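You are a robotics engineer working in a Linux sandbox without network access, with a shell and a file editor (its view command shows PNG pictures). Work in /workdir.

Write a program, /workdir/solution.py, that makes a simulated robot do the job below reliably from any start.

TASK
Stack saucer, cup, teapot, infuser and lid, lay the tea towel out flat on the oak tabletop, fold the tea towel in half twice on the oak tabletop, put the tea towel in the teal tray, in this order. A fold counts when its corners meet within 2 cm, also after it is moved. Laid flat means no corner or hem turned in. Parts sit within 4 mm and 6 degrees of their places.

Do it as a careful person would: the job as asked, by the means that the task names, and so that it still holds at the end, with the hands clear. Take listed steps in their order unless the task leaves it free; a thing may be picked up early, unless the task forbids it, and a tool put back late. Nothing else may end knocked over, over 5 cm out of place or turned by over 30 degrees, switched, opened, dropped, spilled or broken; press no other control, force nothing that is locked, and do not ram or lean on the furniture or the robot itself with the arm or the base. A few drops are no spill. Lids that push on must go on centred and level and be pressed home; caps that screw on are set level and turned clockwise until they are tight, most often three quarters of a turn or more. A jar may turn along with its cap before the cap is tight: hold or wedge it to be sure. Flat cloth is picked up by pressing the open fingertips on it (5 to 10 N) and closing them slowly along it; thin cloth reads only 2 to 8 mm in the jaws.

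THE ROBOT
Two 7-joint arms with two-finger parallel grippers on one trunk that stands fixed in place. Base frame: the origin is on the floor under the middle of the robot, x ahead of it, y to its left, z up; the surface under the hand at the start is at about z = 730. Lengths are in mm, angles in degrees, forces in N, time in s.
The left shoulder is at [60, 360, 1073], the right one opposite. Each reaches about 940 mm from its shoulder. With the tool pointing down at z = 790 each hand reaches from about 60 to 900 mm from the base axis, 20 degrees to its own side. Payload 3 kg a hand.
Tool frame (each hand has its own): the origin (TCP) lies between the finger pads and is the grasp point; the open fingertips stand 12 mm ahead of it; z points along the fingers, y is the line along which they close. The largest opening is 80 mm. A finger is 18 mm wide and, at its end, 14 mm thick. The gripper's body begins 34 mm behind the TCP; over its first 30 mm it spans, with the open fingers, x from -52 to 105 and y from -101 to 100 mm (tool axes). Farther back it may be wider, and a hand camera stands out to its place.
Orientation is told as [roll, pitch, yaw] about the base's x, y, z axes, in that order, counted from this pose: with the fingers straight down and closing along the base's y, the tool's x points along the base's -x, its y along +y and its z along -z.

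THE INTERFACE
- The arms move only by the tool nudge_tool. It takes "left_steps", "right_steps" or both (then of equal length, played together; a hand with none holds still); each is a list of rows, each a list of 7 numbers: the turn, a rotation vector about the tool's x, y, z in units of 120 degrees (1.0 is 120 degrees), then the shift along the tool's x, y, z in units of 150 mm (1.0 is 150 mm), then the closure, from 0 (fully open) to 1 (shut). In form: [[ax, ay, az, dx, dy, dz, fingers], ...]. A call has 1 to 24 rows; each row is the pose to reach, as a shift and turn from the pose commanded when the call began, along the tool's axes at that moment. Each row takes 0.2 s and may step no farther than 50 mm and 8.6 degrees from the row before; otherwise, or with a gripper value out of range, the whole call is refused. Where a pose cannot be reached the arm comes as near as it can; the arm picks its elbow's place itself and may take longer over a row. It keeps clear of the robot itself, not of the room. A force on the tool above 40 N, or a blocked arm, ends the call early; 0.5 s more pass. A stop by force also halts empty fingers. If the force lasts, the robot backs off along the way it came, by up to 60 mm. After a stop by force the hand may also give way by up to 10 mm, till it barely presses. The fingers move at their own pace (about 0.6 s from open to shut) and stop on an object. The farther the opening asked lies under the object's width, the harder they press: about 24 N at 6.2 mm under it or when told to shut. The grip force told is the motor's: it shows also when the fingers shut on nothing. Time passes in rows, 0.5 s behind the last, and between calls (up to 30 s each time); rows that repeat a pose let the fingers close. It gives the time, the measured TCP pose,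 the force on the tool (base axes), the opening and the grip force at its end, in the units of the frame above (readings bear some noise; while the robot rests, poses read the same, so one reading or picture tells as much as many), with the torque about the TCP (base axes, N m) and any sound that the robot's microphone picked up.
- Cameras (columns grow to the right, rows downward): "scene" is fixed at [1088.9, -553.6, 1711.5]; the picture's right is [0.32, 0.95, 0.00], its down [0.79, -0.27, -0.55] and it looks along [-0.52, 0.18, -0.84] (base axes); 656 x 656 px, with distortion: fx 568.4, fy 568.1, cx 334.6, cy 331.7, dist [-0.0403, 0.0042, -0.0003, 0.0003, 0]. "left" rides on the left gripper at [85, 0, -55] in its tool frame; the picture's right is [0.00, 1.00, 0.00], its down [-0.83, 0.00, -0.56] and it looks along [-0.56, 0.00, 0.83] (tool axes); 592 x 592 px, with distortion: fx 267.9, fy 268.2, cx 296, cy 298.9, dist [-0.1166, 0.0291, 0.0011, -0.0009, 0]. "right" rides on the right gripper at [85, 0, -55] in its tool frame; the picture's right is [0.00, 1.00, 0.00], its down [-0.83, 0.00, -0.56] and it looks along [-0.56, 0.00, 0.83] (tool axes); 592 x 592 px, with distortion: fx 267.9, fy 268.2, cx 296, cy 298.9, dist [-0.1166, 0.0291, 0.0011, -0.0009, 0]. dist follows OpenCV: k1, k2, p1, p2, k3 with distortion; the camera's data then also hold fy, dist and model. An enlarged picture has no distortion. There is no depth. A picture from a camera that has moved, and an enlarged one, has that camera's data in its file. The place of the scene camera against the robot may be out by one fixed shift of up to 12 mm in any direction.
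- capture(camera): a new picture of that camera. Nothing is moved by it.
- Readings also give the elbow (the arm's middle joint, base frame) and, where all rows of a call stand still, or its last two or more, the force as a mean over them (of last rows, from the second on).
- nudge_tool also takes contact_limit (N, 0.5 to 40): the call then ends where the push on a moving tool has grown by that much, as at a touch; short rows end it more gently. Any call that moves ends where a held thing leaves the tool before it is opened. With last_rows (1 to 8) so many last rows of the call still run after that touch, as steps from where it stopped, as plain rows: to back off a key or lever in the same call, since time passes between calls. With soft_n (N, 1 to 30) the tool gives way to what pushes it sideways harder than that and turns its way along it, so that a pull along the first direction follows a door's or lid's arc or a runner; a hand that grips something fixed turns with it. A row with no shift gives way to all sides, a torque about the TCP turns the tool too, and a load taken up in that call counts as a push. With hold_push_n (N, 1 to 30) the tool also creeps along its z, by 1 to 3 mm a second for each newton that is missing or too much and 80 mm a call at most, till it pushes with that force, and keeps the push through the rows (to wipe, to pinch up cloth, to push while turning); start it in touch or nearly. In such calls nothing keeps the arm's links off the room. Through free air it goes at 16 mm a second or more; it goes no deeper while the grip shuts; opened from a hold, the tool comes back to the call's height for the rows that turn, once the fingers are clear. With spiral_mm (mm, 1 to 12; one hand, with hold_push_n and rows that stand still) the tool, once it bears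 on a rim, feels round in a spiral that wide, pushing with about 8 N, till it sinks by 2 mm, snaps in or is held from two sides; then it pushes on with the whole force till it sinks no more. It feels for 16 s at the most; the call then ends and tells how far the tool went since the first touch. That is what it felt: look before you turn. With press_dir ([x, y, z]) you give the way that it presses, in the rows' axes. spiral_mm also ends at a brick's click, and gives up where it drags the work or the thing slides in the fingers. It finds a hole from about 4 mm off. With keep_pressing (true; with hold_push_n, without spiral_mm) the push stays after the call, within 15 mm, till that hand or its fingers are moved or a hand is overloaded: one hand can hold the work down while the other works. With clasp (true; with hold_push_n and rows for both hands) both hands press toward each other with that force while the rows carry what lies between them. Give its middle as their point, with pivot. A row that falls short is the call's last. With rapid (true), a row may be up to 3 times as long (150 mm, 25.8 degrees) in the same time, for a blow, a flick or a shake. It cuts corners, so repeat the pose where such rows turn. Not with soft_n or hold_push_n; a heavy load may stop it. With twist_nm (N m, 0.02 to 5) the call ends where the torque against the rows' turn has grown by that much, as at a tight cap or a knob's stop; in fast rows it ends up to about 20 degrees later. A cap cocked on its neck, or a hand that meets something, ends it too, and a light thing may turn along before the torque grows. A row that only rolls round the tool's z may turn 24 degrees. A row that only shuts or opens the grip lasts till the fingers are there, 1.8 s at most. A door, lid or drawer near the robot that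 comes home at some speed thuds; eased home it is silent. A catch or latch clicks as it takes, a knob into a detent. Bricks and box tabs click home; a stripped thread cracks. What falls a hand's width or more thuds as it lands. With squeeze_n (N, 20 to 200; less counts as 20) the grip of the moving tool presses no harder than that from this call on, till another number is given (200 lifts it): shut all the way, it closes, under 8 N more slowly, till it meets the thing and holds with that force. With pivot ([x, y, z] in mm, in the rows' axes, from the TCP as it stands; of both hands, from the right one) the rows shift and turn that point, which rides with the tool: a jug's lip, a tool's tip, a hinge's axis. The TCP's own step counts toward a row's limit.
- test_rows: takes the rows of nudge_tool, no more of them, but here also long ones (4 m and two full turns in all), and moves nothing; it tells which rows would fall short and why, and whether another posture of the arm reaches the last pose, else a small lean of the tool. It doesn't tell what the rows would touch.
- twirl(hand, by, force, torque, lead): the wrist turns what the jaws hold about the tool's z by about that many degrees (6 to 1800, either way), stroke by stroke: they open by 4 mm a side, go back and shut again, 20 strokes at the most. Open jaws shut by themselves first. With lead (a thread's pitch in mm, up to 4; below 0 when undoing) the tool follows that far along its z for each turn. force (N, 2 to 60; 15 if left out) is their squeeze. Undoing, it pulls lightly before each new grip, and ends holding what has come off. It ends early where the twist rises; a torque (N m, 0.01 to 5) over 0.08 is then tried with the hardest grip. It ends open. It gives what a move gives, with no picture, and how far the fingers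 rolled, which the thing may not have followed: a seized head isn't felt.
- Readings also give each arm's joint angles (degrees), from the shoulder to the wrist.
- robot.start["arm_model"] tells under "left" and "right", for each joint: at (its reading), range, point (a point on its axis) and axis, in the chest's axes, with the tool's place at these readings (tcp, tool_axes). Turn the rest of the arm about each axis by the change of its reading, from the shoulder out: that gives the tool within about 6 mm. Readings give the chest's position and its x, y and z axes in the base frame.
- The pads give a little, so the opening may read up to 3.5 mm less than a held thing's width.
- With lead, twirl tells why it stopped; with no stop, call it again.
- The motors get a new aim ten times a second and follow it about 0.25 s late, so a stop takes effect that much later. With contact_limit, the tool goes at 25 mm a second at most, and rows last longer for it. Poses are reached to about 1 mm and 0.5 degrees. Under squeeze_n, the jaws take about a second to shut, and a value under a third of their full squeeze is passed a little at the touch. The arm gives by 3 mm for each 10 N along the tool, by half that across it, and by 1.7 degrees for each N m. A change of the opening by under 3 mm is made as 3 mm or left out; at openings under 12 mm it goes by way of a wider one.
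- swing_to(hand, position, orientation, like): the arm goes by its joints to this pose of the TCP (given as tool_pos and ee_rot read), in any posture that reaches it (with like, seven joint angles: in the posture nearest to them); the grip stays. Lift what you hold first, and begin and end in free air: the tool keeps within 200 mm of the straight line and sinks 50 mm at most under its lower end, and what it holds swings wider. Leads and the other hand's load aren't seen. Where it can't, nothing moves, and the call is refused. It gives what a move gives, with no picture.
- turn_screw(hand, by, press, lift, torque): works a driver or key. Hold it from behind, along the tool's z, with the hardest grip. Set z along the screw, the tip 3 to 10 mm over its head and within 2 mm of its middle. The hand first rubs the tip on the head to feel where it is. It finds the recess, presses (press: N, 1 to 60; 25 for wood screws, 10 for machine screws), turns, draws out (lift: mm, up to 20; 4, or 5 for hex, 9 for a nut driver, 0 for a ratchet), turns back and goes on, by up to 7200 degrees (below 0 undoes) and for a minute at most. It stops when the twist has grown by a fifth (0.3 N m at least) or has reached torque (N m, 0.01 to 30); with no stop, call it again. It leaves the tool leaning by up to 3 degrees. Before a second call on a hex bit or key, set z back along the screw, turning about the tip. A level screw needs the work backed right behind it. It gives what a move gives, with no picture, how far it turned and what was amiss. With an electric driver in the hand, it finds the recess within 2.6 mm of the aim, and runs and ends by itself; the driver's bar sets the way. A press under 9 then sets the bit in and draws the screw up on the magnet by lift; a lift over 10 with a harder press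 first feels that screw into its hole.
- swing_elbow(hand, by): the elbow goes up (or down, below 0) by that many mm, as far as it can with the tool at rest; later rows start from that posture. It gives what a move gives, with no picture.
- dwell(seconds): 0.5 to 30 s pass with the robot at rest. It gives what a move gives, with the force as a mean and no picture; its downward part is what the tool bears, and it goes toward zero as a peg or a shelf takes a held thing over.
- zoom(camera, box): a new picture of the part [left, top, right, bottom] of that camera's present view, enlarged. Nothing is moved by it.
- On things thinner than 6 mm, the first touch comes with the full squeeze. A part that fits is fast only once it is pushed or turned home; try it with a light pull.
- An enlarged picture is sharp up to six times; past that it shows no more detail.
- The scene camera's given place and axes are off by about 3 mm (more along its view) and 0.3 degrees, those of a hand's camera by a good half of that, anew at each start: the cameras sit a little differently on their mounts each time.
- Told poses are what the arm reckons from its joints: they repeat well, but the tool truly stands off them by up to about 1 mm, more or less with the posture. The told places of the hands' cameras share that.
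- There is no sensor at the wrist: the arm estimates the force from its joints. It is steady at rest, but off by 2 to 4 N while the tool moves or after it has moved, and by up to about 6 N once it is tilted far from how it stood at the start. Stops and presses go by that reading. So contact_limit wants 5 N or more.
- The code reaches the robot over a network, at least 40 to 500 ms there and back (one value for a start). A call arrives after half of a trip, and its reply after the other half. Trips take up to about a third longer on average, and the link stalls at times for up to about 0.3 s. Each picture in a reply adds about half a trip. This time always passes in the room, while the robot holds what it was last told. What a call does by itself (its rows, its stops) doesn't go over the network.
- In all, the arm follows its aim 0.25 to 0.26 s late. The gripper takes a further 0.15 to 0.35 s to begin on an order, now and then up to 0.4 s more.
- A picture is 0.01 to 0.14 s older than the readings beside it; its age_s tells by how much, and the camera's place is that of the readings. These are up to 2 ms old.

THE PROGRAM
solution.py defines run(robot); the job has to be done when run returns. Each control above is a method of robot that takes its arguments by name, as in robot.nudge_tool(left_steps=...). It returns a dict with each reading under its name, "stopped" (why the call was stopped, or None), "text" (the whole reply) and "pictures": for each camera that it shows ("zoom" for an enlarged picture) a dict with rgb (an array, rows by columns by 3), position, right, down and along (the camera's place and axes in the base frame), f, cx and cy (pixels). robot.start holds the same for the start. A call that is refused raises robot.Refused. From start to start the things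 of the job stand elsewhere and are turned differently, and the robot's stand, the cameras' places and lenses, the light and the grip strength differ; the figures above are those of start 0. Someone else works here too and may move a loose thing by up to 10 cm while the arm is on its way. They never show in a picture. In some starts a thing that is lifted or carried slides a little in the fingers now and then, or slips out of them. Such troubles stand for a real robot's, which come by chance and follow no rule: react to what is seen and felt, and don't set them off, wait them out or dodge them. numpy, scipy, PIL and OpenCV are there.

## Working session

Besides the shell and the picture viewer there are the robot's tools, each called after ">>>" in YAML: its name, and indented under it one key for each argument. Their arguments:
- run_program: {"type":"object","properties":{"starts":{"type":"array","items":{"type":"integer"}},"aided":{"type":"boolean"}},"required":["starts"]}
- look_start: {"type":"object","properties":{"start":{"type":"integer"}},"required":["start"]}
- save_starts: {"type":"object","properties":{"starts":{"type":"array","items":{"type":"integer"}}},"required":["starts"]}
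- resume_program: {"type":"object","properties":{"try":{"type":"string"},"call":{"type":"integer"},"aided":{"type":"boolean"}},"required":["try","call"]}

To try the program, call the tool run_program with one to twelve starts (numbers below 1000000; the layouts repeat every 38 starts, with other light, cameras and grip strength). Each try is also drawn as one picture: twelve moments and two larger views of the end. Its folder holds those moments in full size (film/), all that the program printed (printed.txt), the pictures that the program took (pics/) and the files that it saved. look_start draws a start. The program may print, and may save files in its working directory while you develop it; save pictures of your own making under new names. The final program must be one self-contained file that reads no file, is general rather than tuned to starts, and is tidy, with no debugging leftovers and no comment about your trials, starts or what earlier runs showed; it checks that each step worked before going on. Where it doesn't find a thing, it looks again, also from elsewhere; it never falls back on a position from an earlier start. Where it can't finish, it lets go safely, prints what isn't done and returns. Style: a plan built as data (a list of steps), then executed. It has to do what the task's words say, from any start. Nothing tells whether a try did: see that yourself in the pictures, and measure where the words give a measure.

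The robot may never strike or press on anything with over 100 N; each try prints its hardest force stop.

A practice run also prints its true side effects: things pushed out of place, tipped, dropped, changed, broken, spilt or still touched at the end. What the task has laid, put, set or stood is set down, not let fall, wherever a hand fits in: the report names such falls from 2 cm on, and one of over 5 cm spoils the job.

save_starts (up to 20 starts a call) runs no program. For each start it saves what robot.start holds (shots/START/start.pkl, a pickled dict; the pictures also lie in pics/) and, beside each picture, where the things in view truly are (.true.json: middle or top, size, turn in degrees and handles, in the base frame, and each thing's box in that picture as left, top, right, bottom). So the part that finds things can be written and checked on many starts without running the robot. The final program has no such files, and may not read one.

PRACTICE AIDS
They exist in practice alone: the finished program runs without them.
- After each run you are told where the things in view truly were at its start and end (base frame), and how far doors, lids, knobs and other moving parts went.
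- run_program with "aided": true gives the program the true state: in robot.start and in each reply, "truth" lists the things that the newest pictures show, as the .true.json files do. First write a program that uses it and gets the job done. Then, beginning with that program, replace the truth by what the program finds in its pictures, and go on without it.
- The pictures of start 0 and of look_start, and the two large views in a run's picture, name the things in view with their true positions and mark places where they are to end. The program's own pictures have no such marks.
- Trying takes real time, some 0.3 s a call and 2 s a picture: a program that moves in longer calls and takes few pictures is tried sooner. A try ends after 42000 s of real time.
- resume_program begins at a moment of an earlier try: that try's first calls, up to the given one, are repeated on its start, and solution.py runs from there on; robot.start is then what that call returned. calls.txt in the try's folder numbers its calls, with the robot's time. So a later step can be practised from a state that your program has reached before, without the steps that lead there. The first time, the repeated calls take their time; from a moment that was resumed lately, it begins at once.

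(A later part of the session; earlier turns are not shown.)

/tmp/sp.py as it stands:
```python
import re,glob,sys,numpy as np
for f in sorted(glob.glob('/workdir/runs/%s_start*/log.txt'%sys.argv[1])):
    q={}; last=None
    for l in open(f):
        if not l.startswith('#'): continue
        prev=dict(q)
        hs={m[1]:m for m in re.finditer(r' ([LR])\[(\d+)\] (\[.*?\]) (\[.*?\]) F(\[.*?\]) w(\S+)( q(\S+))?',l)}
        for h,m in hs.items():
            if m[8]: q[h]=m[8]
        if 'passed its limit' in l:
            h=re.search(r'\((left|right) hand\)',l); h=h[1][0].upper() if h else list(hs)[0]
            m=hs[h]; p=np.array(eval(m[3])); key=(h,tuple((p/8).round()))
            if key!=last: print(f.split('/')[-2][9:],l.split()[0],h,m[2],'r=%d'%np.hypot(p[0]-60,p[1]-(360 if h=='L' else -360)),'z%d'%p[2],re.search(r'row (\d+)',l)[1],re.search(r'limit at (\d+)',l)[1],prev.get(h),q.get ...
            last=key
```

```bash
cd /workdir; cat dev/fold.py; cat dev/main.py
```

```text
# ---------------------------------------------------------------- folding

INSET = 21.0
SCOOP_IN = 18.0
INTO_TRAY = ((160.0, 120.0), (85.0, 125.0), (18.0, 100.0), (-43.0, 55.0), (-39.0, 28.0))
PACKET = TOWEL / 2
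HEADINGS = np.arange(-180.0, 180.0, 15.0)


def fold_path(low, brush):
    """The crease's way down, as distances from its end and heights. The hems first brush the table, then trail."""
    return ((low + brush + 30.0, low + 30.0), (low + brush + 10.0, low + 7.0), (low + 10.0, low - 12.0),
            (0.45 * low, 0.6 * low), (0.0, 27.0), (-45.0, 35.0))


@dataclass
class Fold:
    """How a fold is made: the grip, the way down, the size that it gives, and how taut the crease is pulled.

    The half that comes to lie below takes the longer way round the bend, so the pinch leaves it an allowance.
    """
    grip: Grip
    path: tuple
    size: np.ndarray
    pull: float
    allowance: float


FIRST_FOLD = Fold(ONE_LAYER, fold_path(194.0, 55.0), TOWEL / (2, 1) + 4.0, 0.0, 2.2)
SECOND_FOLD = Fold(TWO_LAYERS, fold_path(120.0, 85.0), PACKET[::-1] + 4.0, 3.0, 4.0)


def off_free_table(job, points, margin):
    """A cost for cloth that lies at these points, near a tray or the table's edge."""
    room = np.minimum(clear_of_trays(job, points), -job.table.outside(TABLE_HALF, points))
    return lacking(room, margin, 3.0) + lacking(job.tray.outside(TRAY_HALF, points), 2.0 * margin, 5.0)


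def piece_cost(job, middles, angles, size):
    """The same for whole rectangles of this size, with their first side along the headings."""
    return np.max([off_free_table(job, middles + bearing(angles) * u * size[0] + bearing(angles + 90.0) * v * size[1], 16.0)
                   for u, v in product((-0.5, 0.0, 0.5), repeat=2)], 0)


def creasing_cost(job, middles, angles, length):
    """How badly the hands, back to back, could pinch the ends of lines of this length."""
    costs = []
    for line in (angles, angles + 180.0):
        half, places = bearing(line) * (length / 2 - INSET), at_height(middles, TABLE_Z + 22.0)
        costs.append(stage_cost(job, {"left": (places - half, line), "right": (places + half, line + 180.0)}, 300.0))
    return np.minimum(*costs)


def move_folded(job, frame, goal):
    """Slides the folded towel by its middle from one frame to another, and looks at it there."""
    turned = wrap(goal.angle - frame.angle)
    slide(job, [(0.0, frame.centre, frame.angle + yaw) for yaw in (0.0, 90.0)], goal.centre - frame.centre, turned)
    job.towel, job.crease = goal.centre, job.crease + turned
    job.outline = see_towel(job, closely=True); miss(job, 'slid')


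def check_fold(job, wanted):
    """Checks that the towel's outline is the rectangle that a fold of this size gives."""
    frame, size = job.outline.box(job.crease)
    corners, deepest = job.outline.dents(frame, size)
    note('fold', job.table.local(job.towel), job.table.local(frame.centre), frame.angle - job.table.angle, size, corners, deepest, job.outline.area / wanted.prod(), np.ptp(job.outline.edges_across(frame, 30.0 - size[0] / 2, 15.0)), 'towel'); miss(job, 'fold'); study(job)
    if np.any(np.abs(size - wanted) > (10.0, 15.0)) or max(corners.max(), deepest) > 12.5:
        raise Failed("the towel's edges do not meet")


def line_options(job, ends, gap):
    """Costs and poses for pinching both ends of a line, at best square to it and with the hands back to back."""
    angle, options = heading(ends[1] - ends[0]), []
    ways = [[(0.3 * skew ** 2, end, angle + skew) for skew in (0.0, -9.0, 9.0, -18.0, 18.0)] for end in ends]
    for order in (ways, ways[::-1]):
        for cost, poses in press_pairs(job, dict(zip(HANDS, order)), gap):
            facing = sum(np.dot(axes[:, 0], np.mean(ends, 0) - p) > 0.0 for p, axes in poses.values())
            options.append((cost + 15.0 * facing, poses))
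    return options


def bring_within_reach(job, frame, size):
    """Slides the towel to where both hands can pinch its middle line, the frame's u, if they can't do so well here."""
    middles, angles = job.table.grid(220.0, 140.0, 20.0)[:, :, None], frame.angle + np.arange(-90.0, 91.0, 15.0)
    moving = 60.0 + piece_cost(job, middles, angles, size) + norm(middles - frame.centre) / 10.0 + np.abs(angles - frame.angle) / 5.0
    order = np.argsort(moving + creasing_cost(job, middles, angles, size[0]), axis=None)[RANKS[:11]]
    places = [(0.0, frame)] + [(moving[i, j, k], Frame(middles[i, j, 0], angles[k])) for i, j, k in zip(*np.unravel_index(order, moving.shape))]
    options = []
    for cost, there in places:
        pinches = line_options(job, there.at(np.array([-1.0, 1.0]) * (size[0] / 2 - INSET), 0.0), 60.0)
        options += [(cost + min(more for more, _ in pinches), there, pinches)] if pinches else []
    for cost, there, pinches in sorted(options, key=lambda option: option[0]):
        with suppress(Stuck):
            reachable(job, sorted(pinches, key=lambda option: option[0])[:2], 60.0)
            break
    else:
        raise Failed("no place was found to fold the towel again")
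    note('within', cost, job.table.local(there.centre), there.angle - job.table.angle)
    if there is not frame:
        move_folded(job, frame, there)


def plan_fold(job, hang, path, outlook):
    """Chooses how the hands, as they stand, lay down a towel that hangs so far; outlook gives the costs of what follows."""
    aim = job.rig.aim
    line = aim["right"][0] - aim["left"][0]
    span = norm(line)
    grid = np.meshgrid(np.arange(-260.0, 201.0, 20.0), np.arange(-160.0, 141.0, 20.0), HEADINGS, (1.0, -1.0))
    u, v, angle, side = (x.ravel() for x in grid)
    grips = [yaw_of(aim[hand][1]) - heading(line) for hand in HANDS]
    lays = Lays(*job.table.at(u, v).T[:2], job.table.angle + angle, side, *grips)
    turned = np.abs(wrap(lays.angle - heading(line)))
    costs = turned / 6.0 + norm(lays.at(0.0, path[0][0]) - at_height(aim["left"][0] + line / 2, TABLE_Z)) / 25.0
    costs += piece_cost(job, lays.at(0.0, (path[1][0] - 10.0) / 2), lays.angle, (span + 2 * INSET, path[1][0] + 10.0))
    best = np.flatnonzero((costs < 100.0) & (turned < 125.0))
    lays = lays[best]
    stages = lays.stages(span, path)
    costs = costs[best] + sum(stage_cost(job, stages[i], upright) for i, upright in ((0, 50.0), (2, 50.0), (4, 150.0), (5, 10.0))) / 2
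    for hand in HANDS:
        roll = wrist_roll(hand, *stages[0][hand]) - wrist_roll(hand, aim[hand][0], yaw_of(aim[hand][1]))
        costs += IMPOSSIBLE * (np.abs(roll) > 170.0)
    costs += outlook(lays.at(0.0, hang / 2 - 16.0), lays.onward())
    lift = raised(job, HANDS, path[0][1] + 5.0)
    return lays[choose(job, "lay the fold down", costs, lambda index: legs_through(job, [lift] + lays[index].stages(span, path)))]


def lay_fold(job, lay, path, pull):
    """Lifts the pinched line, pulling it taut by so much, till both halves hang together, and lays them down."""
    line = job.rig.aim["right"][0] - job.rig.aim["left"][0]
    lift = {hand: (p + unit(line) * side * pull / 2, yaw)
            for side, (hand, (p, yaw)) in zip((-1, 1), raised(job, HANDS, path[0][1] + 5.0).items())}
    *stages, tipping = lay.stages(norm(line) + pull, path)
    convey(job, [lift], step=30.0); miss(job, 'hang', lay.onward())
    convey(job, stages, step=28.0); miss(job, 'down', lay.onward())
    release(job, HANDS, 24.0, [tipping])


def fold(job, angle, way, outlook):
    """Folds the towel on the middle line that runs about along a heading, and checks the outline that this gives.

    A pleat that has not taken every layer is smoothed out and made again with a harder push.
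    """
    grip = way.grip
    for push in grip.push + np.array([0.0, 5.0, 8.0]):
        frame, size = job.outline.box(angle)
        reach = size[0] / 2 - INSET
        ends = [frame.at(u, job.outline.edges_across(frame, u * 0.8).mean()) for u in (-reach, reach)]
        note('ends', [job.table.local(e) for e in ends], 'towel')
        poses = reachable(job, line_options(job, ends, grip.gap), grip.gap)
        job.go(above(poses, grip.gap))
        lay = plan_fold(job, way.size[0], way.path, outlook)
        back = bearing(heading(poses["right"][0] - poses["left"][0]) + 90.0 * lay.side)
        poses = {hand: (p + back * way.allowance, axes) for hand, (p, axes) in poses.items()}
        if pinch(job, poses, replace(grip, push=push)):
            break
        miss(job, 'thin')
        release(job, HANDS, grip.narrow)
        press(job, poses, grip.narrow, push, grip.gap + 6.0)
        release(job, HANDS, grip.gap + 6.0)
        job.outline = see_towel(job, closely=True); miss(job, 'smoothed')
    else:
        raise Failed("the towel's middle line was not gripped")
    miss(job, 'pinched', heading(-back))
    job.crease = float(lay.onward())
    lay_fold(job, lay, way.path, way.pull)
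    job.towel = lay.at(0.0, way.size[0] / 2 - 16.0)
    job.outline = see_towel(job, closely=True)
    check_fold(job, way.size)


def fold_across(job):
    """Folds the flat towel so that its short edges meet, at best with its far end on top, since that may curl up."""
    def outlook(middles, creases):
        return np.minimum(creasing_cost(job, middles, creases, PACKET[0]), 80.0) + 10.0 * bearing(creases) @ job.table.u + 10.0

    fold(job, job.table.angle + 90.0, FIRST_FOLD, outlook)


def tray_frame(job):
    """The teal tray's frame, with v pointing to the free part of the table."""
    return Frame(job.tray.centre, job.table.angle + wrap(job.tray.angle - job.table.angle, 180.0))


def boarding_cost(job, middles, creases):
    """How far packets lie from the place beside the tray, with the crease toward it, from which they go in."""
    tray = tray_frame(job)
    return np.minimum(np.abs(wrap(creases - tray.angle + 90.0)) / 2.0, 25.0) + norm(middles - tray.at(0.0, 220.0)) / 15.0


def fold_again(job):
    """Folds the towel at right angles to its first crease."""
    bring_within_reach(job, *job.outline.box(job.crease))
    fold(job, job.crease, SECOND_FOLD, partial(boarding_cost, job))


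def board_tray(job, tray):
    """Takes the packet by its last crease and draws it over the rim into the tray. Tells whether it was gripped."""
    frame, size = job.outline.box(job.crease)
    if abs(wrap(frame.angle - tray.angle + 90.0)) > 20.0 or abs(tray.local(frame.centre)[0]) > 50.0:
        move_folded(job, frame, Frame(tray.at(0.0, 225.0), tray.angle - 90.0))
        frame, size = job.outline.box(job.crease)
    grip = frame.at(size[0] / 2 - SCOOP_IN, 0.0)
    options = [option for hand in HANDS for option in press_poses(job, hand, [(0.0, grip, frame.angle + 90.0)], SCOOP.gap)]

    def stages_of(poses):
        (hand, (p, axes)), = poses.items()
        yaw = yaw_of(axes) + tray.angle - 90.0 - frame.angle
        return [{hand: (p + UP * 25.0, yaw_of(axes))}] + [{hand: (tray.at(0.0, v, h), yaw)} for v, h in INTO_TRAY]

    poses = reachable(job, [(cost + sum(stage_cost(job, x) for x in stages_of(poses)[1:4]), poses) for cost, poses in options], SCOOP.gap)
    gripped = pinch(job, poses, SCOOP)
    miss(job, 'scoop')
    if gripped:
        convey(job, stages_of(poses)[:3], step=20.0); miss(job, 'rim'); convey(job, stages_of(poses)[3:], step=20.0); miss(job, 'in')
        job.towel = tray.centre
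    release(job, list(poses), 26.0)
    return gripped


def put_away(job):
    """Puts the packet in the tray and checks that it lies there as it was folded."""
    see_tray(job)
    tray = tray_frame(job)
    for _ in range(3):
        if board_tray(job, tray):
            break
        job.outline = see_towel(job, closely=True)
        check_fold(job, SECOND_FOLD.size)
    else:
        raise Failed("the packet was not gripped")
    job.outline = see_towel(job, closely=True)
    frame, size = job.outline.box(tray.angle - 90.0)
    note('tray', tray.local(job.outline.rim).min(0)[:2], tray.local(job.outline.rim).max(0)[:2], size, *job.outline.dents(frame, size), 'towel'); miss(job, 'tray'); study(job)
    if tray.outside(TRAY_HALF, job.outline.rim).max() > 3.0 or job.outline.area < 0.85 * PACKET.prod():
        raise Failed("the towel does not lie inside the tray")


# ---------------------------------------------------------------- the plan

@dataclass
class Step:
    """What is to be done, by which action, how often it may be tried, and how many steps to go back if it fails."""
    what: str
    action: object
    tries: int
    back: int = 0


PLAN = [
    Step("find the table and the things on it", survey, 2),
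    Step("stand the cup on the saucer", partial(stack, part=CUP, base=SAUCER), 4),
    Step("stand the teapot on the cup", partial(stack, part=TEAPOT, base=CUP), 4),
    Step("put the infuser in the teapot", partial(stack, part=INFUSER, base=TEAPOT), 4),
    Step("put the lid on the infuser", partial(stack, part=LID, base=INFUSER), 4),
    Step("find where the teal tray leaves room", see_tray, 1),
    Step("lay the tea towel out flat", lay_flat, 16),
    Step("fold the tea towel in half", fold_across, 5, back=1),
    Step("fold the tea towel in half again", fold_again, 4, back=2),
    Step("put the tea towel in the teal tray", put_away, 3, back=3),
]


def leave(job):
    """Sets down whatever the hands still hold and takes them clear."""
    for action in (set_down_cloth, lambda job: job.park("left"), lambda job: job.park("right")):
        try:
            action(job)
        except (Failed, job.rig.robot.Refused) as failure:
            print("While leaving:", failure)


def run(robot):
    job, index, tries = Job(robot), 0, [0] * len(PLAN)
    begin(job)
    while index < len(PLAN) and tries[index] < PLAN[index].tries and go_on(job, PLAN[index]):
        step = PLAN[index]
        tries[index] += 1
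        try:
            step.action(job)
            index = again(job, index + 1, tries)
        except Exception as failure:
            note('FAILED', step.what, failure, job.rig.reading['time_s']); crash(failure)
            job.failures.append(failure)
            if isinstance(failure, Lost):
                break
            index -= step.back
    leave(job)
    for step in PLAN[index:]:
        print("Not done:", step.what)
```

```bash
cd /workdir; cat dev/job.py; cat dev/hooks.py; cat dev/dbg.py; cat dev/dev_main.py; cat dev/b.sh
```

```text
# ---------------------------------------------------------------- the workplace

RANKS = np.array([0, 1, 2, 3, 5, 7, 10, 15, 22, 32, 50, 80, 120, 200])
EASY_POSTURE = [-30.0, -42.0, -20.0, 148.0, -14.0, 70.0, 12.0]


class Failed(Exception):
    """A step did not come out as it should."""


class Stuck(Failed):
    """The arms find no way to go on from where they are."""


class Lost(Failed):
    """A thing is nowhere on the table, so trying again is of no use."""


class Job:
    """The robot together with what it has found out about the table."""

    def __init__(self, robot):
        self.rig = Rig(robot)
        self.table = self.tray = self.tea_tray = None
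        self.placings, self.homes, self.under = {}, {}, {}
        self.towel = self.outline = self.crease = None
        self.cornered, self.rounds, self.respread, self.winding = set(), 0, 0, 0.0
        self.failures = []

    def holds(self, hand):
        return self.rig.gap[hand] < 13.0 and self.rig.width(hand) > 0.6

    def free_hands(self):
        return [hand for hand in HANDS if not self.holds(hand)]

    def posts(self, skip=()):
        """What stands on the table, as upright cylinders: x, y, radius, top."""
        posts = [(0.0, 0.0, 0.0, 0.0)]
        for part, placing in self.placings.items():
            if part not in skip:
                posts.append((*placing.foot[:2], part.radius, placing.foot[2] + part.height))
                posts += [(*(placing.foot + bearing(placing.handle) * r)[:2], 8.0, placing.foot[2] + h + 6.0)
                          for r, h in part.limbs]
        for frame, half, height in ((self.tray, TRAY_HALF, TRAY_RIM), (self.tea_tray, TEA_TRAY_HALF, TEA_TRAY_RIM)):
            if frame:
                rim = frame.grid(*half, half[0] / 8)
                posts += [(*p[:2], 6.0, TABLE_Z + height) for p in (*rim[0], *rim[-1], *rim[:, 0], *rim[:, -1])]
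        return np.array(posts)

    def clearance(self, p, axes, gap, posts):
        """How far the hand stays from the posts, from the table and from whatever lies beyond its far edge."""
        points = hand_points(p, axes, gap)
        beside = norm(points[:, None, :2] - posts[:, :2]) - posts[:, 2]
        room = min(np.maximum(beside, points[:, None, 2] - posts[:, 3]).min(),
                   points[-len(HAND_BODY):, 2].min() - TABLE_Z)
        return min(room, TABLE_HALF[0] - self.table.local(points)[:, 0].max()) if self.table else room

    def pose_cost(self, hand, p, axes, gap, posts):
        """The arm's strain in a pose plus a cost for coming near anything, the other arm included if it is busy."""
        cost = strain(hand, p, axes)
        if cost < IMPOSSIBLE:
            room = self.clearance(p, axes, gap, posts)
            cost += 10.0 * lacking(room, 25.0) + (room < 4.0) * IMPOSSIBLE
            arm = posed_balls(other(hand), *self.rig.aim[other(hand)])
            balls = posed_balls(hand, p, axes)
            cost += crowding(balls, arm if self.holds(other(hand)) else arm[-1:]) + column_cost(balls)
        return cost

    def turn_cost(self, hand, p, axes):
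        """A small cost for the turn of the wrist that the way to a pose takes."""
        here, now = self.rig.aim[hand]
        return abs(wrist_roll(hand, p, yaw_of(axes)) - wrist_roll(hand, here, yaw_of(now))) / 30.0

    def way(self, hand, p, axes, gap):
        """The poses of the lowest way to a pose that passes over everything."""
        here, now = self.rig.aim[hand]
        posts = self.posts()
        for floor in np.arange(TABLE_Z + 60.0, TABLE_Z + 330.0, 40.0):
            start, goal = ((at_height(q, max(q[2], floor)), r) for q, r in ((here, now), (p, axes)))
            poses = self.rig.route(hand, start, goal, gap, 8)
            if all(self.clearance(q, r, OPEN, posts) > 25.0 for q, r, _ in poses):
                break
        return [start, *self.rig.route(hand, start, goal, gap), (p, axes)]

    def legs_to(self, goals):
        """The legs that take empty hands to poses, given as {hand: (position, axes, gap)}."""
        ways = {hand: self.way(hand, *goal) for hand, goal in goals.items()}
        return [dict(zip(ways, poses), rows=0) for poses in zip(*ways.values())] + [{hand: () for hand in goals}]

    def go(self, goals):
        if not self.rig.play(self.legs_to(goals), persist=2):
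            raise Stuck("the way of the " + " and the ".join(goals) + " hand was barred")

    def go_to_best(self, options):
        """Takes a hand to the cheapest option (cost, hand, position, axes) that a dry run finds a way to."""
        options = sorted((option for option in options if option[0] < IMPOSSIBLE), key=lambda option: option[0])
        for rank in RANKS[RANKS < len(options)]:
            _, hand, p, axes = options[rank]
            self.park(other(hand))
            if self.rig.can(self.legs_to({hand: (p, axes, OPEN)})):
                self.go({hand: (p, axes, OPEN)})
                return hand
        raise Failed("no hand gets to where it could look from")

    def park(self, *hands):
        """Takes those of these hands that are free out of the way, and brings an elbow back that has drifted."""
        goals = {}
        for hand in self.free_hands():
            self.rig.unflip(hand)
        for hand in hands:
            angle = 50.0 if hand == "left" else -50.0
            p = at_height(SHOULDER[hand] + bearing(angle) * 350.0, 1090.0)
            if not self.holds(hand) and norm(self.rig.aim[hand][0] - p) > 20.0:
                goals[hand] = (p, tool_axes(angle), OPEN)
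        for _ in range(3):
            if not goals or self.rig.can(self.legs_to(goals)):
                break
            self.rig.raise_elbows(*HANDS)
            for hand in self.free_hands():
                self.back_away(hand)
        if goals:
            self.rig.play(self.legs_to(goals), persist=3)
        for hand, (p, axes, _) in goals.items():
            if norm(self.rig.aim[hand][0] - p) > 200.0:
                raise Stuck("the way of the %s hand was barred" % hand)
            if norm(self.rig.aim[hand][0] - p) > 5.0 or self.rig.twisted(hand):
                self.rig.swing(hand, p, axes, EASY_POSTURE)

    def back_away(self, hand):
        """Moves a hand a little, the way that takes its arm farthest from the other one."""
        rig, posts, options = self.rig, self.posts(), []
        (p, axes), arm = rig.aim[hand], posed_balls(other(hand), *self.rig.aim[other(hand)])
        room = min(self.clearance(p, axes, rig.gap[hand], posts) - 1.0, 20.0)
        for angle, far, up in product(np.arange(0.0, 360.0, 30.0), (70.0, 130.0), (0.0, 60.0, 140.0)):
            q = p + bearing(angle) * far + UP * up
            pose = (q, axes if far < 100.0 else leant_for_reach(hand, q, yaw_of(axes)))
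            rows = [row[hand] for row in rig.samples([{hand: pose}], 30.0, 15.0)]
            if all(self.clearance(*row, posts) > room for row in rows):
                options.append((strain(hand, *pose) - np.mean([arm_gap(posed_balls(hand, *row[:2]), arm) for row in rows]), pose))
        options.sort(key=lambda option: option[0])
        for rank in RANKS[RANKS < len(options)]:
            if rig.can([{hand: options[rank][1]}]):
                rig.move(hand, options[rank][1])
                return

    def look(self, target, distance):
        """A picture of a point from above, by the hand that gets there best."""
        posts, options = self.posts(), []
        for hand, yaw, lean in product(self.free_hands(), np.arange(0.0, 360.0, 20.0), (-17.0, -8.0, 0.0, 10.0, 20.0, 30.0)):
            axes = tool_axes(yaw, lean)
            p = target - axes @ (unit((-0.3, 0.0, 1.0)) * distance + CAMERA_AT)
            cost = self.pose_cost(hand, p, axes, OPEN, posts) + self.turn_cost(hand, p, axes) + (lean + 17.0) / 2
            options.append((cost + norm(p - self.rig.aim[hand][0]) / 60.0, hand, p, axes))
        return self.capture(self.go_to_best(options))

    def hover(self, target, distance, hands=HANDS, last=None):
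        """Takes a hand over a point, so that its wrist can turn half round there, to about the yaw last."""
        posts, options = self.posts(), []
        for hand, yaw, lean in product(hands, np.arange(0.0, 360.0, 15.0), (0.0, -12.0, 12.0, -24.0, 24.0)):
            pair = [tool_axes(yaw + half_turn, lean, azimuth(hand, target)) for half_turn in (180.0, 0.0)]
            p = target - pair[0][:, 2] * distance
            cost = sum(self.pose_cost(hand, p, axes, OPEN, posts) for axes in pair) + abs(lean)
            cost += self.turn_cost(hand, p, pair[0]) + (0.0 if last is None else abs(wrap(yaw - last)) / 10.0)
            options.append((cost + norm(p - self.rig.aim[hand][0]) / 60.0, hand, p, pair[0]))
        return self.go_to_best(options)

    def turn_half_round(self, hand):
        """Two looks half a turn apart cancel how the camera sits on its mount."""
        p, axes = self.rig.aim[hand]
        roll = np.copysign(90.0, wrist_roll(hand, p, yaw_of(axes)))
        self.rig.move(hand, (p, axes @ turn(UP, roll)), (p, axes @ turn(UP, 2 * roll)), (), swing=20.0)

    def capture(self, camera):
        """A picture in white light; a camera's first one of the tabletop tells its colour cast."""
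        view = self.rig.capture(camera)
        if self.table and camera not in self.rig.cast:
            cast = colour_cast(view, self.table)
            if cast is not None:
                self.rig.cast[camera] = cast
                view.tones -= cast
        return view


def see_tray(job):
    """Finds the teal tray again, since it may have been moved."""
    views = []
    for place in (job.tray.centre, job.table.at(-60.0, -220.0), job.table.at(60.0, -240.0)):
        views.append(job.look(place, 400.0))
        tray = find_tray(views, job.table, tealness, TRAY_HALF, TRAY_RIM)
        if tray:
            note('tray seen', tray, job.tray)
            job.tray = tray
            return
    raise Failed("the teal tray was not found")


def survey(job):
    """Finds the table, the trays and the tea things."""
    rig = job.rig
    views = [rig.view(camera, picture) for camera, picture in rig.robot.start["pictures"].items()]
    job.table = job.table or find_table(views)
    if job.table is None:
        job.park(*HANDS)
        views += [rig.capture("scene")] + [job.look(np.array([520.0, y, TABLE_Z]), 420.0) for y in (-250.0, 250.0)]
        job.table = find_table(views)
    if job.table is None:
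        raise Failed("the table was not found")
    views = [job.look(job.table.at(-60.0, v), 400.0) for v in (-220.0, 240.0)]
    job.table = find_table(views + [rig.view("scene", rig.robot.start["pictures"]["scene"])]) or job.table
    for u, v in ((40.0, 280.0), (-60.0, 0.0), (-150.0, 300.0), (60.0, -240.0)):
        views.append(job.look(job.table.at(u, v), 370.0))
        job.tray = find_tray(views, job.table, tealness, TRAY_HALF, TRAY_RIM)
        job.tea_tray = find_tray(views, job.table, brownness, TEA_TRAY_HALF, TEA_TRAY_RIM)
        job.placings = search_parts(views, PARTS, job.table)
        if job.tray and job.tea_tray and len(job.placings) == len(PARTS):
            break
    else:
        raise Failed("a tray or one of the tea things was not found")
    for part in (CUP, TEAPOT):
        job.placings[part].handle = handle_heading(views, part, job.placings[part])
    job.capture("scene")
    job.towel = job.table.at(-60.0, 0.0)

WALL = time.time()
CAP = [55, 75]
CYCLE = [0]
LOOP = True
def begin(job): JOB.append(job); vary()
def go_on(job, step):
    note('STEP', step.what, job.rig.reading['time_s'], int(time.time() - WALL))
    return time.time() - WALL < CAP[step.action is not lay_flat] * 60
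def study(job): pass
def crash(failure):
    if not isinstance(failure, Failed):
        import traceback; log(traceback.format_exc())
def vary():
    global SCOOP, SCOOP_IN
    b = (START + CYCLE[0]) % 2
    SCOOP, SCOOP_IN = (replace(SCOOP, gap=46.0, narrow=18.0), 11.0) if b else (replace(SCOOP, gap=60.0, narrow=22.0), 18.0)
    note('VARIANT', 'AB'[b])
def again(job, index, tries):
    if index == len(PLAN) and LOOP and START >= 0:
        note('DONE', job.rig.reading['time_s']); CYCLE[0] += 1; vary(); tries[:] = [0] * len(PLAN)
        return 6
    return index


# ---- development only
import os, pickle, re, sys
START = int(re.search(r'start(\d+)', os.getcwd()).group(1)) if re.search(r'start(\d+)', os.getcwd()) else -1
LOG = open('log.txt', 'a', buffering=1) if START >= 0 else sys.stdout
TRUTH = {}
JOB = []
NCALL = [0]
def log(*a): print(*a, file=LOG)
def r1(v): return np.round(np.asarray(v, float), 1).tolist()
STD = ('time_s', 'left_', 'right_', 'chest', 'left joints', 'right joints')
_call = Rig.call
def _logged(self, control, **kw):
    t = time.time()
    if not TRUTH:
        for th in self.robot.start.get('truth') or []: TRUTH[th['name']] = th
    rep = _call(self, control, **kw); NCALL[0] += 1
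    for th in rep.get('truth') or []: TRUTH[th['name']] = th
    s = '#%d %s' % (NCALL[0], control)
    if control in ('nudge_tool', 'swing_to', 'dwell'):
        for h in HANDS:
            if h+'_steps' in kw or kw.get('hand') == h:
                s += ' %s[%d] %s %s F%s w%.1f/%.0f' % (h[0].upper(), len(kw.get(h+'_steps', [])), rep[h+'_tool_pos'], rep[h+'_ee_rot'], rep.get(h+'_mean force', rep[h+'_wrist_force']), rep[h+'_width'], rep[h+'_finger_force'])
                if len(kw.get(h+'_steps', [])) > 6 or control == 'swing_to': s += ' q' + str(np.round(rep[h+'_joint angles']).astype(int).tolist()).replace(' ', '')
        s += ' t=%s' % rep['time_s']
    else: s += ' %s' % kw.get('camera', '')
    if control == 'test_rows' and not any('would fall' in k for k in rep): return rep
    if control in ('capture', 'zoom'):
        pic = list(rep['pictures'].values())[0]
        os.makedirs('shots', exist_ok=True)
        cv2.imwrite('shots/%03d.png' % NCALL[0], np.asarray(pic['rgb'])[..., ::-1])
        pickle.dump(dict(pic={k: v for k, v in pic.items() if k != 'rgb'}, truth=dict(TRUTH), camera=kw['camera'], control=control,
                         cast=self.cast.get(kw['camera']), reading={k: v for k, v in self.reading.items() if k not in ('pictures', 'text', 'truth', 'arm_model')}), open('shots/%03d.pkl' % NCALL[0], 'wb'))
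    extra = [l for l in rep.get('text', '').split('\n') if l and not l.startswith(STD)] if control not in ('capture', 'zoom') else []
    log(s, 'real=%.0f' % (time.time()-t), ('STOP ' + str(rep['stopped'])) if rep.get('stopped') else '', *[e for e in extra if e != rep.get('stopped')])
    return rep
Rig.call = _logged
def truth(rig, name):
    if not TRUTH:
        for th in rig.robot.start.get('truth') or []: TRUTH[th['name']] = th
    return TRUTH[name]
def corners(rig, say=True):
    t = truth(rig, 'tea towel'); C = np.array(t['own_corners'])
    if say: log('   towel', C.astype(int).tolist(), t['lies_open'], t['top_z'], 'sides', [int(norm(C[i]-C[(i+1) % 4])) for i in range(4)])
    return C

NAMES = dict(saucer='blue-rimmed saucer', cup='wide teacup', teapot='little teapot', infuser='tea infuser', lid='teapot lid')
def fmt(a):
    if isinstance(a, Part):
        t = TRUTH.get(NAMES[a.name])
        if not t: return a.name
        c = np.array(t['centre'], float)-(14*bearing(t['yaw']) if a is CUP else 0)
        return '%s[true %s y%d t%d]' % (a.name, r1(c), t['yaw'], t['tilt'])
    if isinstance(a, Placing): return 'foot%s tilt%s h%.0f' % (r1(a.foot), r1(np.degrees(a.axis[:2])), a.handle)
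    if isinstance(a, Frame): return 'frame%s %.1f' % (r1(a.centre[:2]), a.angle)
    if isinstance(a, View): return ''
    if isinstance(a, Outline): return 'outline(%.0f%% sure %.2f)' % (a.area/TOWEL.prod()*100, a.sure.mean())
    if isinstance(a, str) and a == 'towel':
        t = TRUTH.get('tea towel')
        if not t or not JOB or not JOB[0].table: return a
        return 'TRUE%s %s' % (str([np.round(JOB[0].table.local(c)).astype(int).tolist() for c in t['own_corners']]).replace(' ', ''), t['lies_open'])
    if isinstance(a, str) and a == 'low' and 'tea towel' in TRUTH:
        C = np.array(TRUTH['tea towel']['own_corners']); i = np.argsort(C[:, 2]); return 'LOW%d%s next+%d' % (i[0], str(C[i[0]].astype(int).tolist()).replace(' ', ''), C[i[1], 2] - C[i[0], 2])
    if isinstance(a, str) and a == 'held' and 'tea towel' in TRUTH:
        C = np.array(TRUTH['tea towel']['own_corners']); rig = JOB[0].rig
        return ' '.join('%s:c%d@%d' % (h[0], np.argmin(norm(C - rig.pose(h)[0])), norm(C - rig.pose(h)[0]).min()) for h in HANDS) + ' sides' + str([int(norm(C[i] - C[(i + 1) % 4])) for i in range(4)]).replace(' ', '')
    if isinstance(a, (float, np.floating)): return '%.2f' % a
    if isinstance(a, np.ndarray): return str(r1(a))
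    if isinstance(a, (tuple, list)): return '(' + ' '.join(fmt(x) for x in a) + ')'
    return str(a)
def note(*a): log('   >', *[fmt(x) for x in a])

_run = run
def run(robot):
    try: _run(robot)
    except Exception:
        import traceback; log(traceback.format_exc())
#!/bin/bash
cd /workdir/dev; cat core.py sight.py tea.py job.py stack.py cloth.py towel.py fold.py main.py dbg.py poses.py hooks.py ${1:-dev_main}.py > ../solution.py; python -c "import ast;ast.parse(open('../solution.py').read())"
```

```bash
cd /workdir; cat /tmp/fo.py; python /tmp/fo.py 069 | cut -c1-220 | head -70
```

```text
import re,glob,sys,pickle,numpy as np
def load(d,n):
    x=pickle.load(open('%s/shots/%03d.pkl'%(d,n),'rb')); return np.array(x['truth']['tea towel']['own_corners'],float),[np.array(x['reading'][h+'_tool_pos']) for h in('left','right')],x['reading']
res={1:[],2:[]}
for d in sorted(sum([glob.glob('/workdir/runs/%s_start*'%r) for r in sys.argv[1:]],[])):
    n=0; cur=None
    for l in open(d+'/log.txt'):
        if l.startswith('#'): n=int(l.split()[0][1:])
        if l.startswith('   > STEP'): k=2 if 'again' in l else 1; cur=None
        m=re.match(r'   > MISS (\w+) (\S+)',l)
        if not m: continue
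        L=np.array(eval(m[2]),float)
        if m[1]=='pinched':
            C,H,rd=load(d,n); lead=L[:,0]>0
            on=C[lead].mean(0)-C[~lead].mean(0); on[2]=0; on/=np.linalg.norm(on)
            import os; pn=max(int(f[:3]) for f in os.listdir(d+'/shots') if f.endswith('pkl') and int(f[:3])<n); C0=load(d,pn)[0]
            cur=dict(pre=[((C0.mean(0)-h)@on*2).round(1) for h in H],lead=lead,off=(C.mean(0)-(H[0]+H[1])/2)@on*2,w=(rd['left_width'],rd['right_width']),n=n,fl=[round(x) for x in (rd['left_finger_force'],rd['right_finger_force'])])
        elif cur and m[1]=='hang': cur['hang']=L[~cur['lead'],2].mean()-L[cur['lead'],2].mean()
        elif cur and m[1] in('down','fold'):
            cur[m[1]]=L[cur['lead'],0].mean()-L[~cur['lead'],0].mean()
            if m[1]=='fold' and abs(cur['fold'])<60:
                b,t=L[cur['lead']],L[~cur['lead']]
                res[k].append('%s:%d pre%s lead+%.0f hang+%.0f | short down %.0f fold %.0f B%s T%s w%s'%(d[-3:],cur['n'],[int(x) for x in cur['pre']],cur['off'],cur['hang'],cur['down'],cur['fold'],sorted(b[:,0].astype(int).tolist()),sorted(t[:,0].astype(int).tolist()),cur['w'])); cur=None
for k in res: print('FOLD',k); print('\n'.join(res[k]))
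FOLD 1
571:237 pre[6, 9] lead+4 hang+-1 | short down 7 fold 7 B[1, 6] T[-4, -3] w(3.6, 3.1)
571:738 pre[2, 5] lead+3 hang+-0 | short down 6 fold 6 B[2, 3] T[-3, -3] w(3.3, 3.6)
573:349 pre[-1, 6] lead+2 hang+-2 | short down 8 fold 9 B[2, 7] T[-5, -4] w(3.4, 3.2)
573:576 pre[9, -4] lead+2 hang+-1 | short down 7 fold 7 B[0, 7] T[-4, -3] w(3.6, 3.6)
573:799 pre[9, -4] lead+2 hang+-2 | short down 5 fold 4 B[0, 5] T[-2, -2] w(3.2, 3.2)
575:788 pre[23, -2] lead+15 hang+14 | short down -12 fold -11 B[-6, -5] T[-2, 13] w(3.2, 3.2)
577:280 pre[2, 3] lead+1 hang+1 | short down 4 fold 4 B[0, 4] T[-2, -1] w(3.4, 3.4)
577:510 pre[6, 7] lead+2 hang+-2 | short down 5 fold 4 B[2, 2] T[-3, -2] w(3.4, 3.4)
577:715 pre[-5, 8] lead+2 hang+0 | short down 4 fold 4 B[1, 3] T[-2, -1] w(3.0, 3.4)
578:603 pre[10, -1] lead+4 hang+-0 | short down 3 fold 3 B[0, 3] T[-2, -1] w(3.6, 3.6)
579:221 pre[-4, 4] lead+-0 hang+-2 | short down 6 fold 6 B[2, 5] T[-3, -3] w(3.0, 3.4)
579:561 pre[1, -2] lead+-0 hang+-1 | short down 9 fold 9 B[-1, 10] T[-7, -2] w(3.0, 3.4)
579:766 pre[7, -1] lead+0 hang+-1 | short down 6 fold 7 B[-1, 8] T[-6, -1] w(3.0, 3.8)
582:394 pre[0, 1] lead+-0 hang+-2 | short down 6 fold 6 B[1, 5] T[-5, -1] w(3.1, 3.1)
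582:636 pre[3, 2] lead+2 hang+-0 | short down 5 fold 7 B[3, 4] T[-5, -2] w(3.1, 3.5)
596:478 pre[7, 1] lead+3 hang+0 | short down 5 fold 5 B[2, 3] T[-4, -1] w(3.5, 3.1)
596:818 pre[2, 2] lead+0 hang+-4 | short down 6 fold 7 B[1, 6] T[-4, -3] w(3.1, 3.1)
FOLD 2
571:325 pre[0, 3] lead+3 hang+1 | short down 8 fold 10 B[0, 10] T[-7, -3] w(6.2, 3.0)
573:377 pre[4, 3] lead+1 hang+4 | short down 13 fold 13 B[4, 9] T[-7, -6] w(4.6, 4.1)
573:663 pre[9, 6] lead+1 hang+1 | short down 10 fold 11 B[-3, 14] T[-7, -4] w(3.0, 3.5)
577:308 pre[3, 0] lead+-1 hang+4 | short down 14 fold 12 B[-5, 17] T[-11, 0] w(3.4, 4.6)
577:538 pre[5, 2] lead+1 hang+-0 | short down 10 fold 10 B[-1, 10] T[-6, -4] w(4.6, 5.3)
577:744 pre[8, 7] lead+1 hang+2 | short down 8 fold 9 B[2, 7] T[-8, -1] w(3.8, 4.6)
579:263 pre[6, 8] lead+2 hang+0 | short down 10 fold 10 B[-2, 11] T[-5, -5] w(3.8, 3.4)
579:851 pre[27, 12] lead+8 hang+2 | short down 10 fold 9 B[-2, 11] T[-6, -3] w(6.1, 3.8)
582:665 pre[4, 6] lead+1 hang+-3 | short down 12 fold 12 B[-2, 14] T[-7, -5] w(3.9, 4.3)
596:537 pre[8, 10] lead+1 hang+-4 | short down 21 fold 20 B[4, 16] T[-12, -8] w(5.5, 3.1)
596:849 pre[14, 12] lead+-7 hang+-2 | short down 16 fold 18 B[8, 10] T[-10, -8] w(3.5, 3.1)
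```

```bash
cd /workdir; cat dev/poses.py; python /tmp/sp.py 069 | cut -c1-200 | head -40
```

```text
POSES = {0: ([561.0, -400.0], 0.0, [493.0, -701.0], -2.0), 1: ([711.0, -50.0], 0.0, [643.0, -353.0], -1.0), 2: ([644.0, 78.0], 45.0, [783.0, -198.0], 47.0), 3: ([611.0, -50.0], 0.0, [537.0, -345.0], -3.0), 4: ([611.0, -400.0], 0.0, [490.0, -695.0], -5.0), 5: ([611.0, -400.0], 0.0, [543.0, -700.0], 1.0), 6: ([611.0, -50.0], 0.0, [524.0, -345.0], 5.0), 7: ([661.0, 0.0], 0.0, [622.0, -304.0], -3.0), 8: ([561.0, -400.0], 0.0, [475.0, -712.0], 0.0), 9: ([680.0, 43.0], 45.0, [825.0, -234.0], 46.0), 10: ([644.0, 149.0], 45.0, [824.0, -87.0], 46.0), 11: ([711.0, -50.0], 0.0, [607.0, -350.0], 1.0), 12: ([680.0, 114.0], 45.0, [817.0, -166.0], 43.0), 13: ([680.0, 43.0], 45.0, [823.0, -226.0], 47.0), 14: ([680.0, 43.0], 45.0, [812.0, -248.0], 42.0), 15: ([611.0, -50.0], 0.0, [533.0, -353.0], -3.0), 16: ([611.0, -50.0], 0.0, [519.0, -351.0], 0.0), 17: ([661.0, 0.0], 0.0, [623.0, -301.0], -2.0), 18: ([680.0, 43.0], 45.0, [851.0, -217.0], 45.0), 19: ([611.0, -50.0], 0.0, [524.0, -347.0], -5.0), 20: ([680.0, 114.0], 45.0, [836.0, -144.0], 42.0), 21: ([611.0, -50.0], 0.0, [521.0, -358.0], -2.0), 22: ([680.0, 43.0], 45.0, [845.0, -197.0], 46.0), 23: ([680.0, 43.0], 45.0, [839.0, -238.0], 45.0), 24: ([680.0, 43.0], 45.0, [853.0, -209.0], 47.0), 25: ([611.0, -50.0], 0.0, [498.0, -354.0], -1.0), 26: ([511.0, -50.0], 0.0, [436.0, -351.0], 0.0), 27: ([511.0, -50.0], 0.0, [438.0, -351.0], 1.0), 28: ([661.0, 0.0], 0.0, [580.0, -306.0], -3.0), 29: ([644.0, 78.0], 45.0, [803.0, -178.0], 40.0), 30: ([680.0, 43.0], 45.0, [847.0, -207.0], 40.0), 31: ([680.0, 43.0], 45.0, [829.0, -221.0], 45.0), 32: ([511.0, -350.0], 0.0, [416.0, -652.0], 4.0), 33: ([661.0, 0.0], 0.0, [557.0, -295.0], -6.0), 34: ([644.0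, 78.0], 45.0, [787.0, -205.0], 49.0), 35: ([611.0, -50.0], 0.0, [560.0, -340.0], -3.0), 36: ([680.0, 43.0], 45.0, [845.0, -198.0], 46.0), 37: ([680.0, 43.0], 45.0, [828.0, -227.0], 40.0)}

def setup(job):
    c, a, b, ba = POSES[START % 38]; job.table = tb = Frame((*c, 0), a)
    job.tray = Frame((*b, 0), ba) if b else Frame(tb.at(-80, -300), a)
    job.tea_tray = Frame(tb.at(-71, 278), tb.angle); z = 4.
    for p in PARTS: job.placings[p] = Placing(tb.at(-176, 230, z), UP, tb.angle); z += p.seat
    job.placings[SAUCER] = Placing(tb.at(-176, 230, 4.), UP); job.towel = tb.at(-80, -20)
    job.placings[Part('other', 110., 72., 0, (), ())] = Placing(tb.at(0, 290, 4.), UP)
def true_outline(job):
    C = np.array(truth(job.rig, 'tea towel')['own_corners'], float); o = Outline.__new__(Outline)
    if np.cross(C[1] - C[0], C[2] - C[1])[2] < 0: C = C[::-1]
    o.rim = np.vstack([np.linspace(C[i], C[(i + 1) % 4], int(norm(C[i] - C[(i + 1) % 4]) / 2), endpoint=False) for i in range(4)]); o.middle = C.mean(0)
    return o
def miss(job, what, angle=None):
    C = np.array(truth(job.rig, 'tea towel')['own_corners'], float)
    if START >= 0 and 'scene' in job.rig.robot.start['pictures'] and 'Mock' not in str(type(job.rig.robot)):
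        x, y = np.clip(View(job.rig.robot.start['pictures']['scene']).project(np.array(truth(job.rig, 'tea towel')['centre'], float)), 85, 570)
        job.rig.call('zoom', camera='scene', box=[int(x - 80), int(y - 80), int(x + 80), int(y + 80)])
    if angle is None: angle = job.table.angle if job.crease is None else job.crease
    L = Frame(C.mean(0), angle).local(C); f = lambda v: str(np.round(v).astype(int).tolist()).replace(' ', '')
    D = [norm(C[i] - C[j]) for i, j in ((0, 3), (1, 2), (0, 1), (3, 2), (0, 2), (1, 3))]
    log('   > MISS', what, f(L), 'f1', f(D[:2]), 'max', int(max(D)), 'top', int(truth(job.rig, 'tea towel').get('top_z', 0) - 730), 'w', [job.rig.width(h) for h in HANDS if job.holds(h)], 't', job.rig.reading['time_s'])
570 #218 R 13 r=332 z745 4 61 [14,10,-48,161,53,22,-152] [4,26,-34,154,77,24,-170]
570 #313 R 13 r=307 z745 4 87 [12,6,-46,165,18,22,-2] [-1,22,-25,159,51,17,-27]
570 #436 R 13 r=303 z746 6 66 [50,26,-75,162,57,36,-28] [31,34,-52,156,74,33,-40]
570 #438 R 9 r=304 z746 3 59 [31,34,-52,156,74,33,-41] [31,34,-51,156,74,33,-40]
570 #545 R 13 r=294 z747 4 91 [-34,2,-6,168,-10,20,-11] [-34,17,-6,165,-11,8,-9]
570 #784 R 13 r=317 z744 4 62 [-26,5,-15,164,-8,21,-17] [-31,19,-9,161,-4,10,-19]
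571 #301 R 1 r=470 z745 1 42 [38,30,-10,141,-40,0,71] [38,30,-10,141,-40,0,71]
571 #319 R 14 r=474 z745 9 48 [41,18,-10,147,-22,7,56] [45,30,-12,142,-22,0,58]
571 #822 R 14 r=476 z745 7 49 [37,20,-7,146,-24,7,56] [41,30,-11,142,-26,0,58]
571 #835 R 1 r=481 z744 1 40 [43,31,-12,141,-25,1,60] [43,31,-12,141,-25,1,60]
573 #628 R 14 r=486 z747 7 52 [27,21,4,142,-37,11,68] [35,30,-4,138,-43,5,74]
573 #853 R 14 r=484 z746 7 71 [32,20,0,143,-32,10,61] [38,30,-6,139,-36,3,67]
574 #561 R 9 r=589 z1324 9 46 [-1,22,-26,79,26,90,-97] [8,12,-22,66,8,102,-100]
574 #563 L 4 r=777 z1355 4 44 [43,29,10,57,-5,53,-121] [43,29,10,57,-5,53,-121]
575 #446 R 13 r=353 z746 7 61 [-26,8,-4,157,8,24,9] [-30,20,0,155,10,15,6]
575 #448 R 9 r=354 z745 3 52 [-30,20,0,155,10,14,6] [-30,20,0,155,10,14,7]
578 #642 R 14 r=441 z745 7 54 [-65,14,50,147,-25,26,-86] [-34,28,15,143,-37,12,-64]
578 #643 R 10 r=442 z745 4 51 [-34,28,15,143,-37,12,-64] [-34,28,15,142,-37,12,-63]
578 #673 R 14 r=440 z745 5 73 [-70,29,49,143,-53,27,-58] [-29,27,11,144,-29,11,-74]
578 #675 R 10 r=442 z745 3 71 [-29,28,11,144,-29,11,-74] [-28,28,10,143,-29,11,-74]
578 #704 R 4 r=431 z746 4 53 [-62,23,41,147,-17,18,-90] [-62,23,41,147,-17,18,-90]
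578 #716 R 16 r=435 z746 3 47 [-48,30,26,145,-17,11,-91] [-48,30,26,145,-18,11,-90]
596 #502 R 14 r=456 z746 10 50 [-6,24,39,143,-40,24,68] [3,33,28,138,-52,19,78]
596 #842 R 14 r=446 z745 4 65 [-14,24,44,145,-43,24,68] [22,28,11,143,-26,11,57]
596 #843 R 10 r=448 z745 5 52 [22,28,11,143,-26,11,57] [23,28,10,143,-26,11,57]
```

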